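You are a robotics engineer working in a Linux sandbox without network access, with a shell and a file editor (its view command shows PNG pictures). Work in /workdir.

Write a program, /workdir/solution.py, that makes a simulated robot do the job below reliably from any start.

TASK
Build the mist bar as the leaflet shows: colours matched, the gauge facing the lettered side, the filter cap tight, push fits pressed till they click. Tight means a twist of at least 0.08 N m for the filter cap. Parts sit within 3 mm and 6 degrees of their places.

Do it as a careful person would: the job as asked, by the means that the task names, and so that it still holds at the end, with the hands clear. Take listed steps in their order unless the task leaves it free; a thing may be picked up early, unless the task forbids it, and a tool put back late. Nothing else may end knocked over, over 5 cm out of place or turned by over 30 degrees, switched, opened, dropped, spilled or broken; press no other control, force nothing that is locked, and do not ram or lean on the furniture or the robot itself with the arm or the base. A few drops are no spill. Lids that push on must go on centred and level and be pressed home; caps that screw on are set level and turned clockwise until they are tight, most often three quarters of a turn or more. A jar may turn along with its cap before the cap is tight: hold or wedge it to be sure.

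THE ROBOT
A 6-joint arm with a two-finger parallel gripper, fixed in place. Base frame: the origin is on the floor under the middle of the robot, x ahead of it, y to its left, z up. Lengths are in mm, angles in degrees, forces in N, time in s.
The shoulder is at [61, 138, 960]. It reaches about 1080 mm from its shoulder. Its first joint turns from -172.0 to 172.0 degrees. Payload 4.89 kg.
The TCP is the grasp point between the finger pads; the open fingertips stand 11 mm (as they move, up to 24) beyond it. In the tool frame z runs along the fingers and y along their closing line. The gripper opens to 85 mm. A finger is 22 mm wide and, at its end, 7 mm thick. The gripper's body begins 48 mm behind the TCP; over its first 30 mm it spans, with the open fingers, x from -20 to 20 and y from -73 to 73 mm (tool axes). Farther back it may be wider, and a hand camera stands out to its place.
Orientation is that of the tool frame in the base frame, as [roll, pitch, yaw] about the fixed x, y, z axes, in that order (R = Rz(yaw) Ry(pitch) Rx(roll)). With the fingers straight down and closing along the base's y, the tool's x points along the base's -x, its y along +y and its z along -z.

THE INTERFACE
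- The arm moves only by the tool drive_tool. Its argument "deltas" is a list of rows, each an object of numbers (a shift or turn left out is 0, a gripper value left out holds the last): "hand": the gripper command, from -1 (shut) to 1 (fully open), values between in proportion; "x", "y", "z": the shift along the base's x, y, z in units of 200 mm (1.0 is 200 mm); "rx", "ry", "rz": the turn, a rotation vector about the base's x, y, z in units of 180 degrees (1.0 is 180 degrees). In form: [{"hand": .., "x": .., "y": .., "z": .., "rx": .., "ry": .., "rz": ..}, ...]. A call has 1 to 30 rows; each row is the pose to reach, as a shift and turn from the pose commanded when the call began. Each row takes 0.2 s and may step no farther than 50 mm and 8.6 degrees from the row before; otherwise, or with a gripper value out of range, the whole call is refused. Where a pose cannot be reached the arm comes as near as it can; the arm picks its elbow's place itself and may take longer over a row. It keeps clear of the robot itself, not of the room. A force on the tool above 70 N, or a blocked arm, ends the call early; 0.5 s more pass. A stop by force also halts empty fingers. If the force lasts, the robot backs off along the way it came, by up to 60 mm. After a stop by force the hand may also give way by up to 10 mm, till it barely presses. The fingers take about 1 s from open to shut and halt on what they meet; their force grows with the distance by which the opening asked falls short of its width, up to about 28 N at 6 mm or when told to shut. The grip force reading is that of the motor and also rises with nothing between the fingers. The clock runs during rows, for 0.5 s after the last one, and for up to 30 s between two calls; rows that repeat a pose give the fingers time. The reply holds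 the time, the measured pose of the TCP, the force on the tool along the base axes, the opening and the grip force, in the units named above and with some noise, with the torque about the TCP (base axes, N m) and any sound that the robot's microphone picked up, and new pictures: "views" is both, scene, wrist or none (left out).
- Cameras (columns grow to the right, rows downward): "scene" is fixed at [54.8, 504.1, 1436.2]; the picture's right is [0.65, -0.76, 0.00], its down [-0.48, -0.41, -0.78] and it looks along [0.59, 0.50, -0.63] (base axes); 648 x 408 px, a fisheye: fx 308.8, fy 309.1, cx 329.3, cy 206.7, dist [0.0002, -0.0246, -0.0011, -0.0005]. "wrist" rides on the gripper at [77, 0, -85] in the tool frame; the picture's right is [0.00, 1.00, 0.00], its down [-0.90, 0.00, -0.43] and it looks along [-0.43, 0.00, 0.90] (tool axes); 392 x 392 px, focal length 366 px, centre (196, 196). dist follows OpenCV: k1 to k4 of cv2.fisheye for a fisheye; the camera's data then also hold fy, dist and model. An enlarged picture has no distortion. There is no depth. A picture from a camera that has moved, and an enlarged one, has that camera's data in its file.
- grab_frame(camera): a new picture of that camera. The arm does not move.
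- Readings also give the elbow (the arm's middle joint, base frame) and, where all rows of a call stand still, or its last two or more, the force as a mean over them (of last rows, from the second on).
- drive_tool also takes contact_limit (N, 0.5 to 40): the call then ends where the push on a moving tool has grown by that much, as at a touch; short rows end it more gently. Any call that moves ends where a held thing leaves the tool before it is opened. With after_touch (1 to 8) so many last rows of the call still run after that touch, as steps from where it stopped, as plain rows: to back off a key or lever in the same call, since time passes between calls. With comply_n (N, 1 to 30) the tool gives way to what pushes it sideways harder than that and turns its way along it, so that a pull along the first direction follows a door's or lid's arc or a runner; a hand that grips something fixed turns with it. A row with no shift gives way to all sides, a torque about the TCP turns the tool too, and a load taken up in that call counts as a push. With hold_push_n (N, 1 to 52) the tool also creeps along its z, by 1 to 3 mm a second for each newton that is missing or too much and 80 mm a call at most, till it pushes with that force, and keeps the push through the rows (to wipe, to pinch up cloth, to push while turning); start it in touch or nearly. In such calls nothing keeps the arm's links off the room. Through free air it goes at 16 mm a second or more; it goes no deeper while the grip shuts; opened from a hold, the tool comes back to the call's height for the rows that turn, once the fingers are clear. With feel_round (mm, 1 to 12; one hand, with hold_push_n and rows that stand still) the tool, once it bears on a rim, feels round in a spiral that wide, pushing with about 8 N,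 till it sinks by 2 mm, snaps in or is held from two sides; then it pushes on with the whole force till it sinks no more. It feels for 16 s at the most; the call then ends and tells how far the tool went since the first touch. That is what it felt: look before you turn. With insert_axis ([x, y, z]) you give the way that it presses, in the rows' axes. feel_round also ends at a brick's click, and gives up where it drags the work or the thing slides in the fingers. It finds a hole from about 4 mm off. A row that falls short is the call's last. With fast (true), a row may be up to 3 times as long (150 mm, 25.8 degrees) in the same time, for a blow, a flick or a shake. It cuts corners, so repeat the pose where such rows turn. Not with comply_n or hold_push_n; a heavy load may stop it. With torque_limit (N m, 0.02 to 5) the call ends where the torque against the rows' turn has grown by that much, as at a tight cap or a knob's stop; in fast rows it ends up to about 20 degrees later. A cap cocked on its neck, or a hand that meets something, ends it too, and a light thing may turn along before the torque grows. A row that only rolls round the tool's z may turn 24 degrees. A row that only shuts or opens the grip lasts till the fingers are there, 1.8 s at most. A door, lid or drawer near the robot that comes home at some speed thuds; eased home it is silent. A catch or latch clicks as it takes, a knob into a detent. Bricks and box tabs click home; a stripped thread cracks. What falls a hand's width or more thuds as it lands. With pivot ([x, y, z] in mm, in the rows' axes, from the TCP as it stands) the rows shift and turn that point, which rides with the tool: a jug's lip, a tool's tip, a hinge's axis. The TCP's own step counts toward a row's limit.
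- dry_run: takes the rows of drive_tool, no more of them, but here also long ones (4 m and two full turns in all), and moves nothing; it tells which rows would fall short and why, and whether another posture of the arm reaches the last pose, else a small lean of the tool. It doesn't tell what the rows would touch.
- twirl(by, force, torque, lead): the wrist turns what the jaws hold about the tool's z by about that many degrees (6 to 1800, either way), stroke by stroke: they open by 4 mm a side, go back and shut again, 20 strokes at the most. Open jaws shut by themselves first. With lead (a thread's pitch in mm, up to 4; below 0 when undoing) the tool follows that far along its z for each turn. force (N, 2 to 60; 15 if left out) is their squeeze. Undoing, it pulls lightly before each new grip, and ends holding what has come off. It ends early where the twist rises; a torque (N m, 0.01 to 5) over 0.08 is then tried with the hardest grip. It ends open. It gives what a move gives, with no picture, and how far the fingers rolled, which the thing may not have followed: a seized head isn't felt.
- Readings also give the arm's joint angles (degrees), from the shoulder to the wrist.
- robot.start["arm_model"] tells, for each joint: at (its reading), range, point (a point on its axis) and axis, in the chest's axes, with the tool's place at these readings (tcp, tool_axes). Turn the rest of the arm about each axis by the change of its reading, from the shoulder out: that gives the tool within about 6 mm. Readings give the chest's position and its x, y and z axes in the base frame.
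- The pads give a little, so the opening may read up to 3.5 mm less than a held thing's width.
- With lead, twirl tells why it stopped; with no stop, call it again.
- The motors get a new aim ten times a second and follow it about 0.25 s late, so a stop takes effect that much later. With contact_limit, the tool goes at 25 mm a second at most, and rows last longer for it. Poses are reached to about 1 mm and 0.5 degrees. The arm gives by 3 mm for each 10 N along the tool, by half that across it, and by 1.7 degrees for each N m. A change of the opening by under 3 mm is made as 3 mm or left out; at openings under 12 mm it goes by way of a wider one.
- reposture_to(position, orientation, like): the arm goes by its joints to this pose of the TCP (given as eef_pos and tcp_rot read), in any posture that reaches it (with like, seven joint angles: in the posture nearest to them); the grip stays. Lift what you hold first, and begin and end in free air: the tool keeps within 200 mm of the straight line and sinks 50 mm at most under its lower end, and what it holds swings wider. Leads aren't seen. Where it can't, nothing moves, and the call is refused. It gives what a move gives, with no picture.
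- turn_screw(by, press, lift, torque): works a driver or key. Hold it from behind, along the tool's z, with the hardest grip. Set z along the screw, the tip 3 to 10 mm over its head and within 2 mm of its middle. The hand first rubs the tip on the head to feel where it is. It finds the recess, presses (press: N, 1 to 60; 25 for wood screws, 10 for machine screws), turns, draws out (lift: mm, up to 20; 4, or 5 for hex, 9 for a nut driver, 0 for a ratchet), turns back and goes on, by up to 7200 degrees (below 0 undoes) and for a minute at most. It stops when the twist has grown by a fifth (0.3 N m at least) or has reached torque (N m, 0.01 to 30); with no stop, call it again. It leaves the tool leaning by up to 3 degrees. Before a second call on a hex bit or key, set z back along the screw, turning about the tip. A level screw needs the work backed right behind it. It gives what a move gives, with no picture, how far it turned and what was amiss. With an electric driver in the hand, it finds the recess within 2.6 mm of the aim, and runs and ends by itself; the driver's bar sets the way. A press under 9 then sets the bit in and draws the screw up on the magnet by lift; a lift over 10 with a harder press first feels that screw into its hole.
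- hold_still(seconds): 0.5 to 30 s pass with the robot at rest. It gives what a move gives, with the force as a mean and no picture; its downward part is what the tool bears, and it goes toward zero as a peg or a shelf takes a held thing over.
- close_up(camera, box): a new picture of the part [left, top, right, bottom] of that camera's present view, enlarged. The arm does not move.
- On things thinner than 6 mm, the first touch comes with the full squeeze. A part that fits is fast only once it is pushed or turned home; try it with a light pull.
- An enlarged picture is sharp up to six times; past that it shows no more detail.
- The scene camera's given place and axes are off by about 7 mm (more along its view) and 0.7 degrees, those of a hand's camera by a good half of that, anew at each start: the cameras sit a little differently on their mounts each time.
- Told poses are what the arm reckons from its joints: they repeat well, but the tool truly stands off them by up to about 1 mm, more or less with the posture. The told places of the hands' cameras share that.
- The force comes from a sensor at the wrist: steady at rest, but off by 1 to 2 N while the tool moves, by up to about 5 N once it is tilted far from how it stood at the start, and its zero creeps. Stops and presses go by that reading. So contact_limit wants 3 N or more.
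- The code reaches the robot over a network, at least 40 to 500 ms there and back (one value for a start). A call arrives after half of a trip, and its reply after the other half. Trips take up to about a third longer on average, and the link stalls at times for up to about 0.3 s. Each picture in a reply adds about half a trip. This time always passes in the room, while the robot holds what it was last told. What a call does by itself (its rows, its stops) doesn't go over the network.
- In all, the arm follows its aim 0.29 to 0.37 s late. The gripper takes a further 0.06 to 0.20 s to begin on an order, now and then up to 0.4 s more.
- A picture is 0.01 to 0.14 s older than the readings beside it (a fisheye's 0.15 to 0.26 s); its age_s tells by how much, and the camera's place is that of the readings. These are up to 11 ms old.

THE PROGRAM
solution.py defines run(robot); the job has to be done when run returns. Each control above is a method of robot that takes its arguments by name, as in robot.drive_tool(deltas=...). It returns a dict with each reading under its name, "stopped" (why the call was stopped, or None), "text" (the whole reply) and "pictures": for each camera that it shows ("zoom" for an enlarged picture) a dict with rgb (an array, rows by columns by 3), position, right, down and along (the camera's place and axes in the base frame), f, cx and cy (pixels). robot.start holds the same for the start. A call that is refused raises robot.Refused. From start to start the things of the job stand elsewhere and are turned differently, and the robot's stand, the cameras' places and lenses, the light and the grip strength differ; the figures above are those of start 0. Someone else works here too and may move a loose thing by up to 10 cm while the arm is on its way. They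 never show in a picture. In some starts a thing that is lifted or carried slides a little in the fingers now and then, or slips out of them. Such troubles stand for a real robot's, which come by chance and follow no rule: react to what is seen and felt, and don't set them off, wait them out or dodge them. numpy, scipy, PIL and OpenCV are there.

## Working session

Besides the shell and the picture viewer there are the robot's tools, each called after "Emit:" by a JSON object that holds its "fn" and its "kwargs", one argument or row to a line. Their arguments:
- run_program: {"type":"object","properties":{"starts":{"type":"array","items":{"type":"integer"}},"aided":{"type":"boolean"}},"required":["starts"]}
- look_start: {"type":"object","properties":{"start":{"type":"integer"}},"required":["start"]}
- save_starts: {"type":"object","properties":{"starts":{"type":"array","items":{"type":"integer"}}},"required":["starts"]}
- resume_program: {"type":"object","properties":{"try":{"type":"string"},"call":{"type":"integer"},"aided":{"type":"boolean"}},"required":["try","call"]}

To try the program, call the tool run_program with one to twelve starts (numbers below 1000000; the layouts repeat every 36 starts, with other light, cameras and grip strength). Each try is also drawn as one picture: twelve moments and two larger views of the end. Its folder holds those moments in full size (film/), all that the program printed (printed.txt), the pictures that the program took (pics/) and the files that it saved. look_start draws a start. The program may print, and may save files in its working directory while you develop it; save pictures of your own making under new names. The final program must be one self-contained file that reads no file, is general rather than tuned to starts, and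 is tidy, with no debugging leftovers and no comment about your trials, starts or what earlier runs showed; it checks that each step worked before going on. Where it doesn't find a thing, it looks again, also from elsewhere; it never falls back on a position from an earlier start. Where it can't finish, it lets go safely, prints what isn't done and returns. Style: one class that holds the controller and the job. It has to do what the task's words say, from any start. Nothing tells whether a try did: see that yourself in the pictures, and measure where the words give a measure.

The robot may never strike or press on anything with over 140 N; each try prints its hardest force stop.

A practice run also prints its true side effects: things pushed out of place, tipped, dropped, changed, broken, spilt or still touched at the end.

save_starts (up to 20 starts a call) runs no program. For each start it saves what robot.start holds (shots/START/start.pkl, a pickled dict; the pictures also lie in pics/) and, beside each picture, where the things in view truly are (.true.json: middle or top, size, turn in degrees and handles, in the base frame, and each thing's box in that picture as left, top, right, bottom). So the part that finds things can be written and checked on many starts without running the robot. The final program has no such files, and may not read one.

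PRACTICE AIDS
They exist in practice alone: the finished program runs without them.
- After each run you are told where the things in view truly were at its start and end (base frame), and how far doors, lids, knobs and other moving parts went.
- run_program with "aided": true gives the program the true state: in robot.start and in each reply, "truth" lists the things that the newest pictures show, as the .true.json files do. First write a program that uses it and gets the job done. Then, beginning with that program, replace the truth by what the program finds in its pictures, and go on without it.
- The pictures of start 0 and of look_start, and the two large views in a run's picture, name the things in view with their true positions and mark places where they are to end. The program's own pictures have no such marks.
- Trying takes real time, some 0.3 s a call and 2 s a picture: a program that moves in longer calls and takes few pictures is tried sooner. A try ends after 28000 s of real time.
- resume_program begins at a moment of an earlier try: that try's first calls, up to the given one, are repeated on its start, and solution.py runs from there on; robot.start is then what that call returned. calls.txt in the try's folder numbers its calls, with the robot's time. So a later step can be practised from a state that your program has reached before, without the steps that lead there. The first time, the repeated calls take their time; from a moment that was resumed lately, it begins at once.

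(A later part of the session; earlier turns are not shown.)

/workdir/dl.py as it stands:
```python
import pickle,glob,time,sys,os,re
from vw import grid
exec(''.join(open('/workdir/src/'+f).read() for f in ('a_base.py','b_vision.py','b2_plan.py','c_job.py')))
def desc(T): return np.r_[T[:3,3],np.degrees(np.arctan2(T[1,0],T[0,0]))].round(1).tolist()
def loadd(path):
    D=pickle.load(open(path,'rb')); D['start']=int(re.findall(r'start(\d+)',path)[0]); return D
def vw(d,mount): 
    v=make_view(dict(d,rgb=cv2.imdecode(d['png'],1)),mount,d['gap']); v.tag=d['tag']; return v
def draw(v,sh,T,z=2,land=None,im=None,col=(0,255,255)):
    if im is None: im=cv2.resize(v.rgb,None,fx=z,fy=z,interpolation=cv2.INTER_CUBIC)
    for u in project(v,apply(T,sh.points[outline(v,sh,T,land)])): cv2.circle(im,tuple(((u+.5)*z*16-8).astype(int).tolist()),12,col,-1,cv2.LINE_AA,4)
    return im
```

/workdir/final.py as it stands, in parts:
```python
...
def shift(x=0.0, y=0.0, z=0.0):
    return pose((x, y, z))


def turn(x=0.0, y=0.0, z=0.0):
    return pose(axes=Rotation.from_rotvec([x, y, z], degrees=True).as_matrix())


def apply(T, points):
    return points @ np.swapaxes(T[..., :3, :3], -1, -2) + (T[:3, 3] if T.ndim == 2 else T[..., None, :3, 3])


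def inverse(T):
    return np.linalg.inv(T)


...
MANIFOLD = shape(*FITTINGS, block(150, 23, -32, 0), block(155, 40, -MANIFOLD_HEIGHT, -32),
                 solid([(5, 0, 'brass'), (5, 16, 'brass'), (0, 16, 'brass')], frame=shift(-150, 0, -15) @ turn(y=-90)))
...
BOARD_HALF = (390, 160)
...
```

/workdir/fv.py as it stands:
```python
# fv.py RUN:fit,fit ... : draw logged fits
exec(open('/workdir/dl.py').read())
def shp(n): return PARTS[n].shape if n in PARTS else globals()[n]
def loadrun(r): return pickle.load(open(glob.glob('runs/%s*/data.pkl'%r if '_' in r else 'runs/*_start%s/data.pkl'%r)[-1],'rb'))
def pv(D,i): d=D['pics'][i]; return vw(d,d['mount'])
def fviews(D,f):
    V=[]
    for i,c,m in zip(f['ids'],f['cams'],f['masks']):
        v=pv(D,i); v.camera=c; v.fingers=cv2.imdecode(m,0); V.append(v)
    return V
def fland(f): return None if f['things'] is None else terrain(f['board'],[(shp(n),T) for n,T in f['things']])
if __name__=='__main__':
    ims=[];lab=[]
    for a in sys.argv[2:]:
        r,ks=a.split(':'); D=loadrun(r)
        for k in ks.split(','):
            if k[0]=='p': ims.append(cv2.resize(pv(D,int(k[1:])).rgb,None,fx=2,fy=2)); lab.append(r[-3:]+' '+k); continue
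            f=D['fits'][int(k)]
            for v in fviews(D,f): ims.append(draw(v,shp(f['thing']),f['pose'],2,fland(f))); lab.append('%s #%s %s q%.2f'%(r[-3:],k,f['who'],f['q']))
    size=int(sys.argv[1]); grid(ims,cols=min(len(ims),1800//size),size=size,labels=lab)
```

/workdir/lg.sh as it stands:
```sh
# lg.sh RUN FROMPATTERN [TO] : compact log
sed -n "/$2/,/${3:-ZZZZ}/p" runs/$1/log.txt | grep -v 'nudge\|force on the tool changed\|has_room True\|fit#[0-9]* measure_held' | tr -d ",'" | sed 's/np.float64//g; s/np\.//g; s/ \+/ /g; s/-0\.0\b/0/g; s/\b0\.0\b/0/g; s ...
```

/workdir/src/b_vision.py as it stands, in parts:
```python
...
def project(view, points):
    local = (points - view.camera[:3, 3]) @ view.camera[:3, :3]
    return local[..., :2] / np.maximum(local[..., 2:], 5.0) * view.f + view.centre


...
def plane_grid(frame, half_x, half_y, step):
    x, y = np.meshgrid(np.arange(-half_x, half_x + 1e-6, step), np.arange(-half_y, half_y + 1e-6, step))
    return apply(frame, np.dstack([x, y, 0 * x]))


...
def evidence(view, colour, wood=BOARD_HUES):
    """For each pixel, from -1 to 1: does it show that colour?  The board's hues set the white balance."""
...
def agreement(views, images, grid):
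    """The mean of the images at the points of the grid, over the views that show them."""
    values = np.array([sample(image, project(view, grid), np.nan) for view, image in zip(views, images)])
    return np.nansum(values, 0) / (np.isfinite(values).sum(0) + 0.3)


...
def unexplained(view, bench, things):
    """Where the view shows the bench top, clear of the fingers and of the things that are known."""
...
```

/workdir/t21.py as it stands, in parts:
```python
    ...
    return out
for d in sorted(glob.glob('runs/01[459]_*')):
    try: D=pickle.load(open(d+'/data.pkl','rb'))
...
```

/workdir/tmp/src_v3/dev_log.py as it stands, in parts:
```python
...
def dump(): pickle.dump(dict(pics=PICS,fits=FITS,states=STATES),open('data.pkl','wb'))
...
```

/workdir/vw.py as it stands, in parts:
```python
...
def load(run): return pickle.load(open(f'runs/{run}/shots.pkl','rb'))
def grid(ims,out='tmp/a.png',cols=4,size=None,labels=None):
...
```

Emit:
{"fn": "run_program", "kwargs": {
  "starts": [237,239,240,241,242,243,244,245,247,248]
}}

```text
start 237: the program ran to its end; ended at 1049 s after 431 calls; force stops 0; side effects: none; picture: runs/020_start237/film.png
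truly, at the start (base frame, mm): mist bar manifold middle [715.0, 558.0, 760.0], turned -47.0 degrees; filter cartridge middle [426.0, 784.0, 754.0], turned 16.0 degrees; riser pipe middle [859.0, 358.0, 739.0], turned 36.0 degrees; mist nozzle middle [951.0, 536.0, 741.0], turned 47.0 degrees; riser pipe middle [889.0, 337.0, 763.0], turned -47.0 degrees; mist nozzle middle [599.0, 437.0, 729.0], turned 174.0 degrees; riser pipe middle [930.0, 294.0, 769.0], turned -47.0 degrees; mist nozzle middle [805.0, 364.0, 741.0], turned 113.0 degrees; filter cap middle [483.0, 603.0, 747.0], turned -8.0 degrees; valve wheel middle [488.0, 744.0, 743.0], turned 110.0 degrees; pressure gauge middle [585.0, 697.0, 741.0], turned -110.0 degrees
truly, at the end (base frame, mm): mist bar manifold middle [715.0, 556.0, 760.0], turned -47.0 degrees; riser pipe middle [702.0, 570.0, 782.0], turned -65.0 degrees; mist nozzle middle [701.0, 570.0, 811.0], turned 160.0 degrees; riser pipe middle [736.0, 534.0, 788.0], turned -42.0 degrees; mist nozzle middle [736.0, 534.0, 823.0], turned -154.0 degrees; riser pipe middle [770.0, 498.0, 794.0], turned -46.0 degrees; mist nozzle middle [770.0, 498.0, 835.0], turned -158.0 degrees; filter cap middle [633.0, 643.0, 786.0], turned -36.0 degrees; valve wheel middle [667.0, 607.0, 789.0], turned -47.0 degrees; pressure gauge middle [804.0, 461.0, 788.0], turned -47.0 degrees; mist bar board middle [726.0, 561.0, 732.0], turned -47.0 degrees
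truly, parts that move: saucers drawer slides from 0 (shut) to 270 (open) mm: 0 at the start, 0 to 0 on the way, 0 at the end
The mist bar is built.

start 239: the program ran to its end; ended at 1041 s after 378 calls; force stops 0; side effects: none; picture: runs/020_start239/film.png
truly, at the start (base frame, mm): mist bar manifold middle [664.0, 412.0, 760.0], turned -44.0 degrees; filter cartridge middle [616.0, 642.0, 754.0], turned 113.0 degrees; riser pipe middle [841.0, 158.0, 739.0], turned 37.0 degrees; mist nozzle middle [968.0, 165.0, 741.0], turned -75.0 degrees; riser pipe middle [850.0, 201.0, 763.0], turned -44.0 degrees; mist nozzle middle [853.0, 339.0, 741.0], turned 128.0 degrees; riser pipe middle [893.0, 159.0, 769.0], turned -44.0 degrees; mist nozzle middle [642.0, 296.0, 741.0], turned 79.0 degrees; filter cap middle [429.0, 627.0, 747.0], turned 50.0 degrees; valve wheel middle [463.0, 397.0, 743.0], turned -96.0 degrees; pressure gauge middle [612.0, 368.0, 741.0], turned -161.0 degrees; mist bar board middle [675.0, 416.0, 732.0], turned -44.0 degrees
truly, at the end (base frame, mm): mist bar manifold middle [663.0, 411.0, 760.0], turned -44.0 degrees; riser pipe middle [649.0, 424.0, 782.0], turned -40.0 degrees; mist nozzle middle [649.0, 424.0, 811.0], turned 106.0 degrees; riser pipe middle [685.0, 390.0, 788.0], turned -29.0 degrees; mist nozzle middle [685.0, 390.0, 823.0], turned -109.0 degrees; riser pipe middle [720.0, 355.0, 794.0], turned -36.0 degrees; mist nozzle middle [720.0, 354.0, 835.0], turned -153.0 degrees; filter cap middle [577.0, 494.0, 786.0], turned 24.0 degrees; valve wheel middle [613.0, 459.0, 789.0], turned -134.0 degrees; pressure gauge middle [756.0, 320.0, 788.0], turned -44.0 degrees; mist bar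 board middle [675.0, 416.0, 732.0], turned -44.0 degrees
truly, parts that move: saucers drawer slides from 0 (shut) to 270 (open) mm: 0 at the start, 0 to 0 on the way, 0 at the end
The mist bar is built.

start 240: the program ran to its end; ended at 1099 s after 436 calls; force stops 0; side effects: none; picture: runs/020_start240/film.png
truly, at the start (base frame, mm): mist bar manifold middle [626.0, 488.0, 760.0], turned -31.0 degrees; filter cartridge middle [517.0, 442.0, 754.0], turned -151.0 degrees; riser pipe middle [783.0, 279.0, 739.0], turned -143.0 degrees; mist nozzle middle [932.0, 176.0, 729.0], turned 52.0 degrees; riser pipe middle [844.0, 278.0, 763.0], turned -45.0 degrees; mist nozzle middle [595.0, 328.0, 729.0], turned -161.0 degrees; riser pipe middle [886.0, 236.0, 769.0], turned -45.0 degrees; mist nozzle middle [489.0, 424.0, 729.0], turned 45.0 degrees; filter cap middle [288.0, 620.0, 738.0], turned 145.0 degrees; valve wheel middle [926.0, 429.0, 743.0], turned 143.0 degrees; pressure gauge middle [641.0, 672.0, 741.0], turned 52.0 degrees
truly, at the end (base frame, mm): mist bar manifold middle [626.0, 486.0, 760.0], turned -31.0 degrees; riser pipe middle [610.0, 496.0, 782.0], turned -107.0 degrees; mist nozzle middle [610.0, 496.0, 811.0], turned 177.0 degrees; riser pipe middle [652.0, 470.0, 788.0], turned -30.0 degrees; mist nozzle middle [652.0, 470.0, 823.0], turned -106.0 degrees; riser pipe middle [695.0, 444.0, 794.0], turned -44.0 degrees; mist nozzle middle [695.0, 444.0, 835.0], turned -110.0 degrees; filter cap middle [524.0, 548.0, 786.0], turned 172.0 degrees; valve wheel middle [567.0, 522.0, 789.0], turned 104.0 degrees; pressure gauge middle [738.0, 418.0, 788.0], turned -31.0 degrees; mist bar board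 middle [674.0, 497.0, 732.0], turned -45.0 degrees
truly, parts that move: saucers drawer slides from 0 (shut) to 270 (open) mm: 0 at the start, 0 to 0 on the way, 0 at the end
The mist bar is built.

start 241: the program ran to its end; ended at 683 s after 243 calls; force stops 0; side effects: none; picture: runs/020_start241/film.png
truly, at the start (base frame, mm): mist bar manifold middle [591.0, 426.0, 760.0], turned -45.0 degrees; filter cartridge middle [515.0, 239.0, 742.0], turned 112.0 degrees; riser pipe middle [730.0, 205.0, 739.0], turned -126.0 degrees; mist nozzle middle [549.0, 207.0, 729.0], turned 85.0 degrees; riser pipe middle [773.0, 210.0, 763.0], turned -45.0 degrees; mist nozzle middle [779.0, 342.0, 741.0], turned -51.0 degrees; riser pipe middle [815.0, 168.0, 769.0], turned -45.0 degrees; mist nozzle middle [765.0, 412.0, 741.0], turned 174.0 degrees; filter cap middle [398.0, 381.0, 741.0], turned -21.0 degrees; valve wheel middle [729.0, 501.0, 743.0], turned -90.0 degrees; pressure gauge middle [354.0, 409.0, 729.0], turned 52.0 degrees
truly, at the end (base frame, mm): mist bar manifold middle [591.0, 426.0, 760.0], turned -45.0 degrees; filter cartridge middle [515.0, 239.0, 742.0], turned 112.0 degrees; riser pipe middle [730.0, 205.0, 739.0], turned -126.0 degrees; mist nozzle middle [549.0, 207.0, 729.0], turned 85.0 degrees; riser pipe middle [773.0, 210.0, 763.0], turned -45.0 degrees; mist nozzle middle [779.0, 342.0, 741.0], turned -51.0 degrees; riser pipe middle [815.0, 168.0, 769.0], turned -45.0 degrees; mist nozzle middle [765.0, 412.0, 741.0], turned 174.0 degrees; filter cap middle [398.0, 381.0, 741.0], turned -21.0 degrees; valve wheel middle [729.0, 501.0, 743.0], turned -90.0 degrees; pressure gauge middle [354.0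, 409.0, 729.0], turned 52.0 degrees
Not done: filter cartridge, filter cap, valve wheel, red riser, yellow riser, blue riser, red nozzle, yellow nozzle, blue nozzle, gauge

start 242: the program ran to its end; ended at 1067 s after 413 calls; force stops 0; side effects: none; picture: runs/020_start242/film.png
truly, at the start (base frame, mm): mist bar manifold middle [744.0, 416.0, 760.0], turned 136.0 degrees; filter cartridge middle [749.0, 291.0, 754.0], turned -38.0 degrees; riser pipe middle [925.0, 277.0, 739.0], turned 44.0 degrees; mist nozzle middle [751.0, 226.0, 741.0], turned -18.0 degrees; riser pipe middle [906.0, 231.0, 763.0], turned -43.0 degrees; riser pipe middle [949.0, 190.0, 769.0], turned -43.0 degrees; mist nozzle middle [857.0, 133.0, 741.0], turned -68.0 degrees; filter cap middle [381.0, 615.0, 747.0], turned 74.0 degrees; valve wheel middle [977.0, 408.0, 743.0], turned 112.0 degrees; pressure gauge middle [772.0, 501.0, 741.0], turned -146.0 degrees; mist bar board middle [730.0, 445.0, 732.0], turned -43.0 degrees
truly, at the end (base frame, mm): mist bar manifold middle [743.0, 413.0, 760.0], turned 136.0 degrees; riser pipe middle [757.0, 399.0, 782.0], turned 97.0 degrees; mist nozzle middle [757.0, 400.0, 812.0], turned -137.0 degrees; riser pipe middle [721.0, 434.0, 788.0], turned -20.0 degrees; mist nozzle middle [721.0, 434.0, 823.0], turned -154.0 degrees; riser pipe middle [685.0, 468.0, 794.0], turned -24.0 degrees; mist nozzle middle [685.0, 468.0, 835.0], turned 171.0 degrees; filter cap middle [829.0, 330.0, 786.0], turned 38.0 degrees; valve wheel middle [793.0, 365.0, 789.0], turned 91.0 degrees; pressure gauge middle [649.0, 503.0, 788.0], turned 137.0 degrees; mist bar board middle [730.0, 445.0, 732.0], turned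 -43.0 degrees
The mist bar is built.

start 243: the program ran to its end; ended at 1076 s after 394 calls; force stops 0; side effects: none; picture: runs/020_start243/film.png
truly, at the start (base frame, mm): mist bar manifold middle [509.0, 546.0, 760.0], turned -37.0 degrees; filter cartridge middle [140.0, 726.0, 754.0], turned 96.0 degrees; riser pipe middle [736.0, 384.0, 739.0], turned -168.0 degrees; mist nozzle middle [752.0, 552.0, 741.0], turned -174.0 degrees; riser pipe middle [697.0, 351.0, 763.0], turned -43.0 degrees; mist nozzle middle [581.0, 614.0, 741.0], turned 26.0 degrees; riser pipe middle [741.0, 309.0, 769.0], turned -43.0 degrees; mist nozzle middle [484.0, 415.0, 741.0], turned 142.0 degrees; filter cap middle [375.0, 701.0, 747.0], turned 33.0 degrees; valve wheel middle [337.0, 536.0, 743.0], turned -91.0 degrees; pressure gauge middle [441.0, 474.0, 741.0], turned 12.0 degrees
truly, at the end (base frame, mm): mist bar manifold middle [509.0, 546.0, 760.0], turned -37.0 degrees; riser pipe middle [494.0, 558.0, 782.0], turned -8.0 degrees; mist nozzle middle [494.0, 557.0, 812.0], turned 95.0 degrees; riser pipe middle [534.0, 528.0, 788.0], turned -26.0 degrees; mist nozzle middle [533.0, 528.0, 823.0], turned -123.0 degrees; riser pipe middle [573.0, 497.0, 794.0], turned -30.0 degrees; mist nozzle middle [573.0, 498.0, 836.0], turned -41.0 degrees; filter cap middle [414.0, 619.0, 786.0], turned -3.0 degrees; valve wheel middle [454.0, 588.0, 789.0], turned -172.0 degrees; pressure gauge middle [613.0, 467.0, 788.0], turned -37.0 degrees; mist bar board middle [522.0, 565.0, 732.0], turned -43.0 degrees
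truly, parts that move: saucers drawer slides from 0 (shut) to 270 (open) mm: 0 at the start, 0 to 0 on the way, 0 at the end
The mist bar is built.

start 244: the program ran to its end; ended at 963 s after 399 calls; force stops 0; side effects: none; picture: runs/020_start244/film.png
truly, at the start (base frame, mm): mist bar manifold middle [612.0, 490.0, 760.0], turned 136.0 degrees; filter cartridge middle [400.0, 746.0, 754.0], turned 125.0 degrees; riser pipe middle [864.0, 250.0, 769.0], turned -46.0 degrees; filter cap middle [465.0, 748.0, 747.0], turned 161.0 degrees; valve wheel middle [784.0, 480.0, 743.0], turned 131.0 degrees; pressure gauge middle [561.0, 740.0, 741.0], turned -76.0 degrees
truly, at the end (base frame, mm): mist bar manifold middle [611.0, 489.0, 760.0], turned 136.0 degrees; riser pipe middle [625.0, 476.0, 782.0], turned 119.0 degrees; mist nozzle middle [625.0, 476.0, 811.0], turned -33.0 degrees; riser pipe middle [589.0, 510.0, 788.0], turned -10.0 degrees; mist nozzle middle [589.0, 510.0, 823.0], turned -108.0 degrees; riser pipe middle [553.0, 545.0, 794.0], turned -2.0 degrees; mist nozzle middle [553.0, 545.0, 835.0], turned 97.0 degrees; filter cap middle [698.0, 407.0, 786.0], turned 133.0 degrees; valve wheel middle [661.0, 441.0, 789.0], turned 92.0 degrees; pressure gauge middle [517.0, 579.0, 788.0], turned 137.0 degrees; mist bar board middle [657.0, 516.0, 732.0], turned -46.0 degrees
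truly, parts that move: saucers drawer slides from 0 (shut) to 270 (open) mm: 0 at the start, 0 to 0 on the way, 0 at the end
The mist bar is built.

start 245: the program ran to its end; ended at 1049 s after 414 calls; force stops 0; side effects: none; picture: runs/020_start245/film.png
truly, at the start (base frame, mm): mist bar manifold middle [655.0, 439.0, 760.0], turned -24.0 degrees; filter cartridge middle [617.0, 301.0, 754.0], turned -109.0 degrees; riser pipe middle [879.0, 234.0, 739.0], turned 116.0 degrees; mist nozzle middle [755.0, 169.0, 741.0], turned -176.0 degrees; riser pipe middle [844.0, 207.0, 763.0], turned -45.0 degrees; mist nozzle middle [858.0, 520.0, 729.0], turned 19.0 degrees; riser pipe middle [886.0, 165.0, 769.0], turned -45.0 degrees; mist nozzle middle [619.0, 202.0, 729.0], turned -169.0 degrees; filter cap middle [317.0, 511.0, 735.0], turned -62.0 degrees; valve wheel middle [893.0, 388.0, 743.0], turned 153.0 degrees; pressure gauge middle [428.0, 583.0, 741.0], turned -54.0 degrees
truly, at the end (base frame, mm): mist bar manifold middle [655.0, 438.0, 760.0], turned -24.0 degrees; riser pipe middle [637.0, 446.0, 782.0], turned 5.0 degrees; mist nozzle middle [637.0, 446.0, 811.0], turned 120.0 degrees; riser pipe middle [682.0, 426.0, 788.0], turned -37.0 degrees; mist nozzle middle [682.0, 426.0, 823.0], turned -157.0 degrees; riser pipe middle [728.0, 405.0, 794.0], turned -24.0 degrees; mist nozzle middle [728.0, 405.0, 835.0], turned -42.0 degrees; filter cap middle [545.0, 487.0, 786.0], turned -97.0 degrees; valve wheel middle [591.0, 466.0, 789.0], turned 156.0 degrees; pressure gauge middle [774.0, 385.0, 788.0], turned -24.0 degrees; mist bar board middle [674.0, 426.0, 732.0], turned -45.0 degrees
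The mist bar is built.

start 247: the program ran to its end; ended at 1188 s after 441 calls; force stops 0; side effects: none; picture: runs/020_start247/film.png
truly, at the start (base frame, mm): mist bar manifold middle [667.0, 615.0, 760.0], turned -47.0 degrees; filter cartridge middle [350.0, 698.0, 728.0], turned -52.0 degrees; riser pipe middle [802.0, 399.0, 739.0], turned -150.0 degrees; mist nozzle middle [659.0, 318.0, 729.0], turned -59.0 degrees; riser pipe middle [842.0, 394.0, 763.0], turned -47.0 degrees; mist nozzle middle [430.0, 533.0, 729.0], turned 40.0 degrees; riser pipe middle [883.0, 351.0, 769.0], turned -47.0 degrees; filter cap middle [465.0, 662.0, 747.0], turned 27.0 degrees; valve wheel middle [898.0, 483.0, 743.0], turned -171.0 degrees; pressure gauge middle [309.0, 806.0, 742.0], turned -153.0 degrees
truly, at the end (base frame, mm): mist bar manifold middle [666.0, 612.0, 760.0], turned -49.0 degrees; mist nozzle middle [653.0, 627.0, 811.0], turned -120.0 degrees; riser pipe middle [686.0, 590.0, 788.0], turned -49.0 degrees; mist nozzle middle [686.0, 590.0, 823.0], turned -148.0 degrees; riser pipe middle [719.0, 552.0, 794.0], turned -41.0 degrees; mist nozzle middle [719.0, 552.0, 835.0], turned -85.0 degrees; filter cap middle [587.0, 702.0, 786.0], turned -44.0 degrees; valve wheel middle [620.0, 665.0, 789.0], turned 131.0 degrees; pressure gauge middle [752.0, 515.0, 788.0], turned -48.0 degrees; mist bar board middle [678.0, 618.0, 732.0], turned -47.0 degrees
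truly, parts that move: saucers drawer slides from 0 (shut) to 270 (open) mm: 0 at the start, 0 to 0 on the way, 0 at the end
The mist bar is built.

start 248: the program ran to its end; ended at 985 s after 378 calls; force stops 0; side effects: none; picture: runs/020_start248/film.png
truly, at the start (base frame, mm): mist bar manifold middle [693.0, 448.0, 760.0], turned 151.0 degrees; filter cartridge middle [627.0, 658.0, 754.0], turned -70.0 degrees; riser pipe middle [814.0, 191.0, 739.0], turned 50.0 degrees; mist nozzle middle [572.0, 308.0, 729.0], turned -123.0 degrees; riser pipe middle [862.0, 208.0, 763.0], turned -46.0 degrees; mist nozzle middle [664.0, 301.0, 741.0], turned 7.0 degrees; riser pipe middle [904.0, 164.0, 769.0], turned -46.0 degrees; mist nozzle middle [829.0, 125.0, 741.0], turned -115.0 degrees; filter cap middle [463.0, 558.0, 747.0], turned -78.0 degrees; valve wheel middle [869.0, 457.0, 743.0], turned 39.0 degrees; pressure gauge middle [566.0, 600.0, 741.0], turned 174.0 degrees; mist bar board middle [697.0, 430.0, 732.0], turned -46.0 degrees
truly, at the end (base frame, mm): mist bar manifold middle [692.0, 446.0, 760.0], turned 151.0 degrees; riser pipe middle [709.0, 437.0, 782.0], turned 111.0 degrees; mist nozzle middle [709.0, 437.0, 811.0], turned -140.0 degrees; riser pipe middle [665.0, 461.0, 788.0], turned -24.0 degrees; mist nozzle middle [665.0, 461.0, 823.0], turned -83.0 degrees; riser pipe middle [622.0, 485.0, 794.0], turned -18.0 degrees; mist nozzle middle [622.0, 485.0, 835.0], turned 68.0 degrees; filter cap middle [797.0, 388.0, 786.0], turned -119.0 degrees; valve wheel middle [753.0, 413.0, 789.0], turned 16.0 degrees; pressure gauge middle [578.0, 510.0, 788.0], turned 152.0 degrees; mist bar board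 middle [697.0, 430.0, 732.0], turned -46.0 degrees
The mist bar is built.
```

```bash
cd /workdir; python st.py 020 30 | cut -c1-600; sh lg.sh 020_start241 'find_bench' | head -90
```

```text
start237 1049.2 104 plans 14 | pick#16 vwhe q0.08; 450.4 pick False; 467.8 search True; feel rnoz; feel ynoz; held#58 bnoz 29>60 w19 q0.59>0.85 d3.5 r3; feel bnoz; reach@1046.6
start239 1040.5 128 plans 12 | feel rnoz; held#47 ynoz 29>60 w19 q0.73>0.83 d3.1 r4; feel ynoz; feel bnoz; pick#62 ggau q0.68
start240 1098.6 101 plans 14 | pick#10 fcap q0.65; feel ynoz; feel bnoz; held#68 ggau 0>0 w18 q0.75>0.85 d7.1 r8; feel ggau
start241 682.6 162 plans 0 | 680.1 search False
start242 1067.1 93 plans 13 | pick#10 fcap q0.69; SLIP@563.3 rris; 591.4 search True; held#26 rris 44>44 w15 q0.70>0.88 d5.9 r8; feel rris; feel rnoz; feel ynoz
start243 1076.0 105 plans 13 | pick#10 fcap q0.69; SLIP@545.7 rris; 571.7 search True; SLIP@596.2 rris; 597.9 lay_down False; 619.8 search True; feel rnoz; feel bnoz
start244 962.8 93 plans 13 | feel ynoz
start245 1048.5 105 plans 14 | pick#10 fcap q0.69; pick#50 ynoz q0.30; 796.5 pick False; 814.2 search True; feel ynoz
start247 1187.8 127 plans 14 | held#5 fcar 45>44 w16 q0.61>0.93 d5.4 r7; feel fcar; feel rnoz; feel ynoz; feel bnoz; pick#64 ggau q0.65; held#65 ggau 9>19 w40 q0.66>0.87 d3.0 r3; reach@1184.3
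start248 984.7 84 plans 11 | feel rnoz; feel ynoz; feel bnoz
find_bench [0.41 0.43 0.46 0.52 0.57]
calibrate [0.75 0.79 0.83 0.84 0.89]
get_bearings [0.48 0.48 0.48 0.52 0.61]
pick [0.08 0.69 0.81 0.89 0.97]
measure_held [0.59 0.64 0.71 0.8  0.91]
track_manifold [0.49 0.65 0.72 0.82 0.91]
seen_at_seat [0.08 0.14 0.17 0.7  0.84]
cartridge [0, 0, 0, 0, 0, 0, 0, 0, 7]
cap [0, 0, 0, 0, 0, 0, 0, 0, 1]
wheel [21, 21, 21, 21, 22, 22, 22, 23, 25]
riser [12, 13, 14, 14, 15, 15, 15, 15, 15, 15, 15, 15, 15, 15, 15, 15, 16, 16, 16, 16, 16, 16, 17, 17, 18, 18, 19]
nozzle [8, 9, 9, 10, 12, 12, 12, 12, 12, 12, 12, 13, 13, 13, 13, 13, 13, 13, 13, 14, 14, 14, 14, 14, 14, 14, 14]
gauge [0, 0, 0, 1, 15, 18, 19, 19, 19, 20, 20, 22, 27]
 4.3 fit#0 find_bench MANIFOLD q0.56 s2278 d [0.6 0.3 -4.7] rot [0 0 -0.1]
 13.4 [6] find_bench True
 66.9 fit#1 calibrate MANIFOLD q0.83 s10847 d [-4.0 -4.3 5.2] rot [0 0 0.6]
 66.9 fit#2 calibrate RING_ROW q0.84 s2340 d [0.5 -0.3 -0.2] rot [0 0 -0.4]
 66.9 [25] calibrate (True [595.6 421.2 770.3 -44.9 0] [0 -4.7 -4.8] [0.04 -0.07 -0.17])
 97.6 fit#3 get_bearings BOARD q0.55 s6307 d [-3.0 -3.4 0] rot [0 0 -0.2]
 110.7 rec filter cartridge q0.18 c0.92 m480 [390.2 389.6 735.6] tilt 80 pics [20 21]
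 110.7 rec filter cap q0.63 c0.78 m1352 [398.7 381.3 741.2] tilt 23 pics [20 21]
 110.7 rec gauge q0.30 c0.85 m789 [386.4 380.8 737.8] tilt 84 pics [20 21]
 128.6 rec yellow riser q0.35 c0.22 m14 [781.8 340.3 740.6] tilt 38 pics [22 23]
 128.6 rec yellow nozzle q0.82 c0.95 m837 [779.7 341.1 741.4] tilt 90 pics [22 23]
 142.3 rec blue riser q0.28 c0.01 m0 [760.7 403.6 753.1] tilt 22 pics [24 25]
 142.3 rec blue nozzle q0.81 c0.80 m701 [765.1 411.2 741.3] tilt 88 pics [24 25]
 153.9 rec filter cartridge q0.23 c0.80 m378 [372.0 407.4 734.1] tilt 74 pics [26 27]
 153.9 rec filter cap q0.28 c0.89 m555 [363.0 397.9 740.1] tilt 110 pics [26 27]
 153.9 rec gauge q0.86 c0.77 m1240 [353.8 409.4 728.6] tilt 89 pics [26 27]
 170.4 rec valve wheel q0.88 c0.79 m1971 [729.4 500.0 743.6] tilt 0 pics [28 29]
 184.6 rec red riser q0.86 c0.80 m1009 [729.6 204.4 739.3] tilt 89 pics [30 31]
 184.6 rec red nozzle q0.28 c0.54 m233 [730.4 203.6 741.4] tilt 116 pics [30 31]
 197.9 rec yellow riser q0.87 c0.87 m778 [772.8 209.4 763.2] tilt 0 pics [32 33]
 197.9 rec yellow nozzle q0.39 c0.63 m288 [775.4 210.0 772.8] tilt 14 pics [32 33]
 211.2 rec blue riser q0.89 c0.35 m386 [815.3 167.3 769.7] tilt 0 pics [34 35]
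 211.2 rec blue nozzle q0.22 c0.44 m129 [814.4 164.6 758.5] tilt 171 pics [34 35]
 222.2 rec red riser q0.33 c0.79 m113 [545.3 199.5 742.3] tilt 51 pics [36 37]
 222.2 rec red nozzle q0.87 c0.72 m217 [549.1 206.7 729.4] tilt 90 pics [36 37]
 222.2 [83] get_bearings (True [filter cartridge])
 222.2 [83] secure None
 273.7 rec filter cartridge q0.32 c0.99 m643 [695.5 341.0 768.6] tilt 118 pics [48 49]
 273.7 rec filter cap q0.22 c0.98 m949 [690.3 330.5 770.6] tilt 64 pics [48 49]
 273.7 rec gauge q0.20 c0.68 m748 [681.6 322.6 764.4] tilt 107 pics [48 49]
 288.5 rec filter cartridge q0.39 c0.98 m842 [695.0 341.4 769.0] tilt 83 pics [50 51]
 288.5 rec filter cap q0.18 c0.96 m1069 [683.2 331.1 774.6] tilt 65 pics [50 51]
 288.5 rec gauge q0.29 c0.75 m1162 [676.0 330.7 763.5] tilt 50 pics [50 51]
 303.5 rec filter cartridge q0.26 c1.00 m655 [695.0 336.2 759.5] tilt 38 pics [52 53]
 303.5 rec filter cap q0.31 c0.99 m1540 [671.6 340.6 772.7] tilt 119 pics [52 53]
 303.5 rec gauge q0.31 c0.90 m1278 [695.3 328.4 760.7] tilt 39 pics [52 53]
 318.1 rec filter cartridge q0.35 c0.97 m917 [682.4 354.0 768.9] tilt 90 pics [54 55]
 318.1 rec filter cap q0.33 c0.99 m1594 [671.6 340.4 772.8] tilt 118 pics [54 55]
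 318.1 rec gauge q0.30 c0.89 m1218 [698.0 331.4 760.9] tilt 41 pics [54 55]
 332.9 rec filter cartridge q0.35 c0.98 m1207 [671.9 343.2 790.2] tilt 89 pics [56 57]
 332.9 rec filter cap q0.22 c1.00 m1360 [673.2 342.9 771.4] tilt 89 pics [56 57]
 332.9 rec gauge q0.25 c0.87 m1314 [674.9 336.5 764.2] tilt 40 pics [56 57]
 348.0 rec filter cartridge q0.34 c0.99 m1017 [682.4 353.9 768.8] tilt 90 pics [58 59]
 348.0 rec filter cap q0.34 c0.99 m1741 [671.9 340.2 772.0] tilt 120 pics [58 59]
 348.0 rec gauge q0.22 c0.73 m1193 [696.5 335.3 769.2] tilt 102 pics [58 59]
 366.7 rec filter cartridge q0.37 c1.00 m1081 [682.3 353.7 769.4] tilt 88 pics [60 61]
 366.7 rec filter cap q0.30 c0.96 m1447 [692.4 328.8 757.2] tilt 87 pics [60 61]
 366.7 rec gauge q0.21 c0.73 m1067 [696.2 330.7 764.6] tilt 59 pics [60 61]
 383.8 rec filter cartridge q0.29 c0.99 m931 [663.8 335.1 770.8] tilt 91 pics [62 63]
 383.8 rec filter cap q0.23 c0.98 m1404 [668.8 343.5 772.4] tilt 120 pics [62 63]
 383.8 rec gauge q0.24 c0.79 m1200 [661.5 348.5 776.0] tilt 101 pics [62 63]
 399.4 rec filter cartridge q0.34 c1.00 m1037 [682.3 353.0 769.9] tilt 94 pics [64 65]
 399.4 rec filter cap q0.19 c0.98 m1369 [674.0 346.1 767.5] tilt 113 pics [64 65]
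 399.4 rec gauge q0.23 c0.77 m1315 [660.6 346.0 766.7] tilt 89 pics [64 65]
 414.9 rec filter cartridge q0.23 c0.99 m655 [667.9 336.3 758.4] tilt 41 pics [66 67]
 414.9 rec filter cap q0.36 c0.98 m1847 [668.7 343.2 772.9] tilt 120 pics [66 67]
 414.9 rec gauge q0.33 c0.83 m1407 [657.7 344.0 772.5] tilt 66 pics [66 67]
 432.5 rec filter cartridge q0.16 c1.00 m484 [688.1 327.5 768.7] tilt 83 pics [68 69]
 432.5 rec filter cap q0.34 c0.98 m1270 [687.1 327.3 767.8] tilt 90 pics [68 69]
 432.5 rec gauge q0.28 c0.81 m791 [686.4 334.0 758.6] tilt 31 pics [68 69]
 448.3 rec filter cartridge q0.37 c0.98 m795 [695.0 341.6 768.4] tilt 105 pics [70 71]
 448.3 rec filter cap q0.17 c0.99 m1077 [683.5 332.2 772.9] tilt 54 pics [70 71]
 448.3 rec gauge q0.33 c0.71 m1223 [676.6 335.2 763.8] tilt 57 pics [70 71]
 465.3 rec filter cartridge q0.21 c0.99 m750 [667.9 340.2 782.7] tilt 59 pics [72 73]
 465.3 rec filter cap q0.34 c1.00 m1623 [671.5 340.4 772.6] tilt 119 pics [72 73]
 465.3 rec gauge q0.23 c0.90 m1110 [691.8 326.6 765.0] tilt 38 pics [72 73]
 483.0 rec filter cartridge q0.35 c0.98 m1096 [671.7 343.7 791.6] tilt 89 pics [74 75]
 483.0 rec filter cap q0.20 c0.99 m1287 [685.0 332.6 770.7] tilt 72 pics [74 75]
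 483.0 rec gauge q0.24 c0.79 m1153 [681.8 340.7 764.4] tilt 57 pics [74 75]
 499.3 rec filter cartridge q0.34 c0.99 m1030 [682.4 354.0 769.1] tilt 90 pics [76 77]
 499.3 rec filter cap q0.35 c0.99 m1863 [672.7 347.7 772.5] tilt 124 pics [76 77]
 499.3 rec gauge q0.25 c0.88 m1307 [674.6 336.4 764.4] tilt 40 pics [76 77]
 517.4 rec filter cartridge q0.69 c0.97 m1466 [696.9 321.2 767.1] tilt 90 pics [78 79]
 517.4 rec filter cap q0.37 c0.95 m1587 [694.3 333.4 756.7] tilt 52 pics [78 79]
 517.4 rec gauge q0.33 c0.70 m1385 [680.3 328.4 757.7] tilt 48 pics [78 79]
 534.1 rec filter cartridge q0.25 c0.98 m987 [663.3 338.4 784.3] tilt 51 pics [80 81]
 534.1 rec filter cap q0.20 c1.00 m1595 [682.2 334.6 770.2] tilt 64 pics [80 81]
 534.1 rec gauge q0.21 c0.77 m1420 [680.9 349.7 770.8] tilt 77 pics [80 81]
 549.9 rec filter cartridge q0.35 c1.00 m1145 [682.3 353.1 769.9] tilt 94 pics [82 83]
 549.9 rec filter cap q0.36 c0.99 m2046 [672.8 347.8 771.8] tilt 126 pics [82 83]
 549.9 rec gauge q0.28 c0.79 m1545 [667.1 353.7 765.3] tilt 62 pics [82 83]
 566.0 rec filter cartridge q0.31 c0.99 m1072 [664.3 334.9 770.7] tilt 88 pics [84 85]
 566.0 rec filter cap q0.24 c1.00 m1550 [673.7 342.7 770.9] tilt 89 pics [84 85]
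 566.0 rec gauge q0.26 c0.82 m1427 [697.2 334.7 774.0] tilt 131 pics [84 85]
 579.3 rec filter cartridge q0.28 c0.99 m1030 [663.7 338.5 783.9] tilt 127 pics [86 87]
 579.3 rec filter cap q0.21 c0.99 m1628 [685.1 329.9 771.7] tilt 44 pics [86 87]
 579.3 rec gauge q0.27 c0.78 m1532 [676.3 327.8 761.6] tilt 45 pics [86 87]
 596.1 rec filter cartridge q0.31 c1.00 m1045 [692.0 344.9 768.5] tilt 94 pics [88 89]
 596.1 rec filter cap q0.26 c1.00 m1627 [674.1 342.3 770.9] tilt 89 pics [88 89]
 596.1 rec gauge q0.26 c0.93 m1519 [661.8 347.9 767.4] tilt 63 pics [88 89]
```

```bash
cd /workdir && python - <<'EOF'
from fv import *
D=loadrun('020_start241'); S=D['states'][min(D['states'])]; bench=S['bench']
P=np.array([515,239,742.])
print(apply(inverse(S['board']),P), np.round(apply(inverse(S['board']),bench.corners)), bench.wood)
ims=[];lab=[]
for i in range(12,20):
    v=pv(D,i); im=v.rgb.copy().astype(np.uint8)
    m=unexplained(v,bench,[(MANIFOLD,S['manifold'])]).astype(np.uint8)
    cs,_=cv2.findContours(m,cv2.RETR_LIST,cv2.CHAIN_APPROX_SIMPLE); im=np.ascontiguousarray(im); cv2.drawContours(im,cs,-1,(0,255,0),1)
    p=project(v,P); cv2.circle(im,(int(p[0]),int(p[1])),25,(255,0,255),1)
    ims.append(im); lab.append(str(i))
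grid(ims,cols=4,size=440,labels=lab)
EOF
```

```text
[  71.91659428 -196.02281622    9.62163978] [[ 417.  295.  -12.]
 [-501.  311.  -12.]
 [-509. -181.  -12.]
 [ 409. -197.  -12.]] [0.20854981 0.35978964]
```

View /workdir/tmp/a.png

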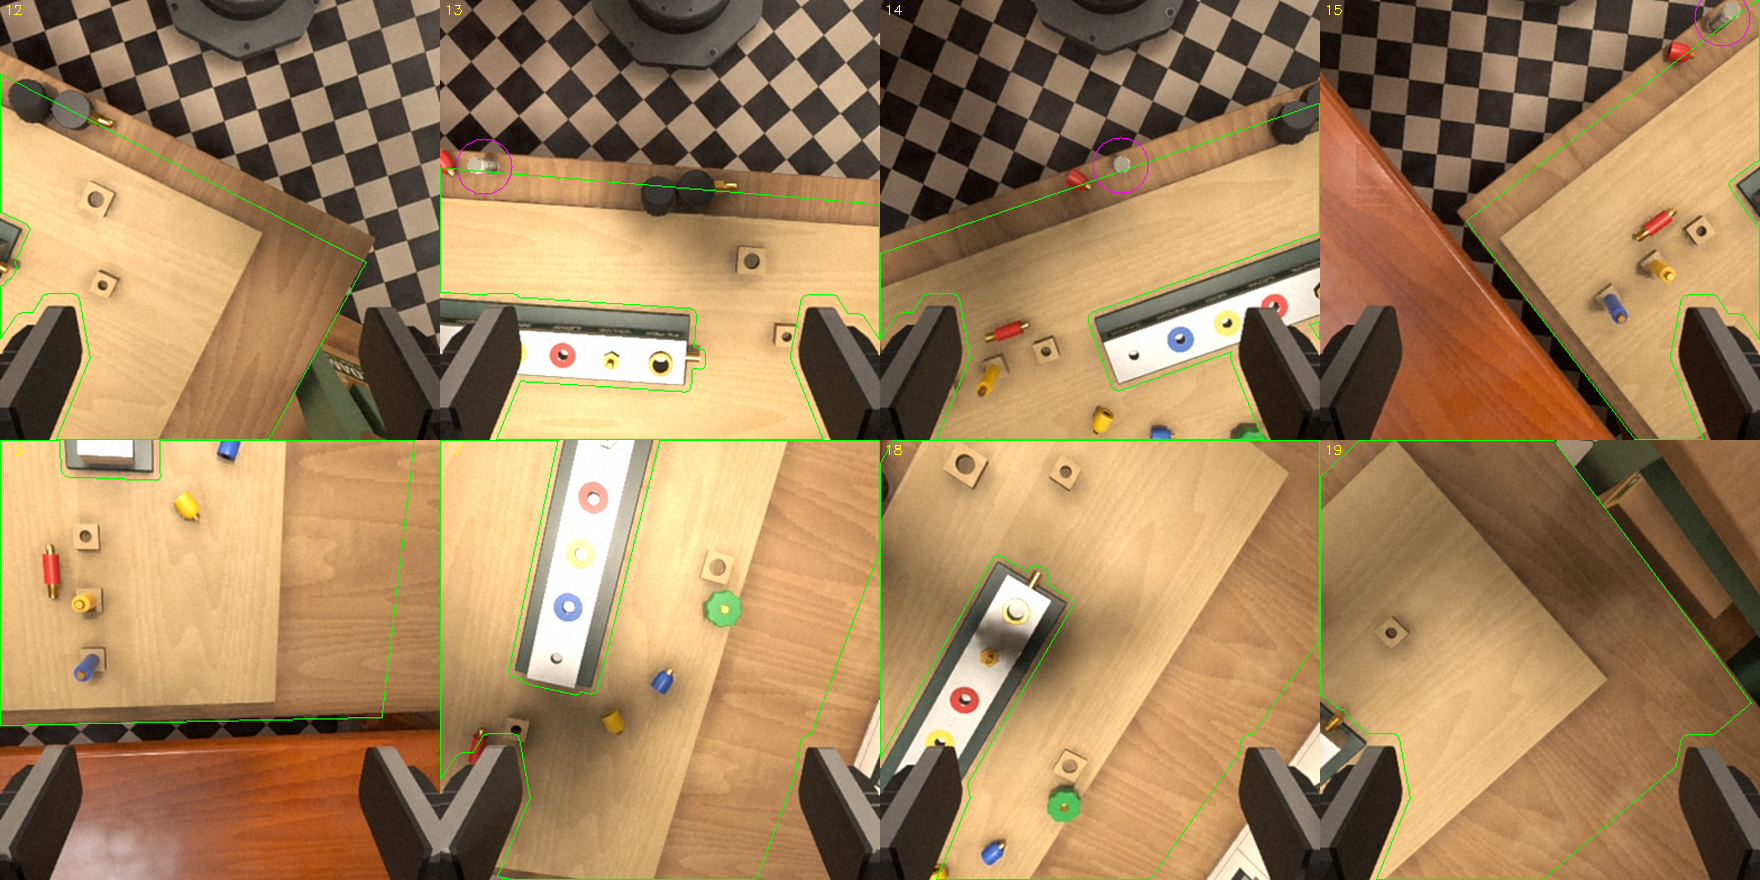

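```bash
cd /workdir && cat > t22.py <<'EOF'
from fv import *
from multiprocessing import Pool
cv2.setNumThreads(1)
def one(d):
    try: D=pickle.load(open(d+'/data.pkl','rb')); S=D['states'][min(D['states'])]; f=[f for f in D['fits'] if f['who']=='get_bearings'][0]
    except Exception: return None
    V=fviews(D,f); b=S['bench']; board=b.board
    c=apply(inverse(board),b.corners); yaw=np.degrees(np.arctan2(*(c[0]-c[1])[1::-1]))
    images=[np.where(v.fingers,np.nan,evidence(v,'wood',b.wood)) for v in V]
    frame=board@shift(z=-12)@turn(z=yaw); out_=[]
    cc=apply(inverse(frame),b.corners); old=[cc[0,0],cc[0,1],-cc[2,0],-cc[2,1]]
    for side,(out,along) in enumerate([BOARD_HALF,BOARD_HALF[::-1]]*2):
        strip=plane_grid(frame@turn(z=90*side)@shift(x=out+60),80,along,2.0)
        a=agreement(V,images,strip); out_.append((out-20+2*np.arange(81),a.mean(0),np.median(a,0),old[side]))
    return d[5:8]+'_'+d[-3:],yaw,out_
if __name__=='__main__':
    R=[r for r in Pool(2).map(one,sorted(glob.glob('runs/01[459]_*')+glob.glob('runs/02*_*'))) if r]
    pickle.dump(R,open('tmp/prof.pkl','wb'))
    H,W=52,220; n=len(R); rows=(n+1)//2
    im=np.full((rows*H,W*8,3),255,np.uint8)
    for k,(name,yaw,o) in enumerate(R):
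        for s,(x,m,md,old) in enumerate(o):
            x0=(k//rows*4+s)*W; y0=(k%rows)*H
            for y,c in ((m,(255,0,0)),(md,(0,0,255))):
                cv2.polylines(im,[np.column_stack([x0+np.arange(81)*2.6,y0+H/2-y*(H/2-2)]).astype(np.int32)],False,c,1)
            xx=int(x0+(old-x[0])*1.3); cv2.line(im,(xx,y0),(xx,y0+H),(0,160,0),1); cv2.rectangle(im,(x0,y0),(x0+W,y0+H),(200,200,200))
        cv2.putText(im,'%s %.1f'%(name,yaw),((k//rows*4)*W+2,(k%rows)*H+45),0,0.4,(0,0,0))
    cv2.imwrite('tmp/a.png',im)
EOF
python t22.py 2>&1 | tail -5
```

```text
(no output)
```

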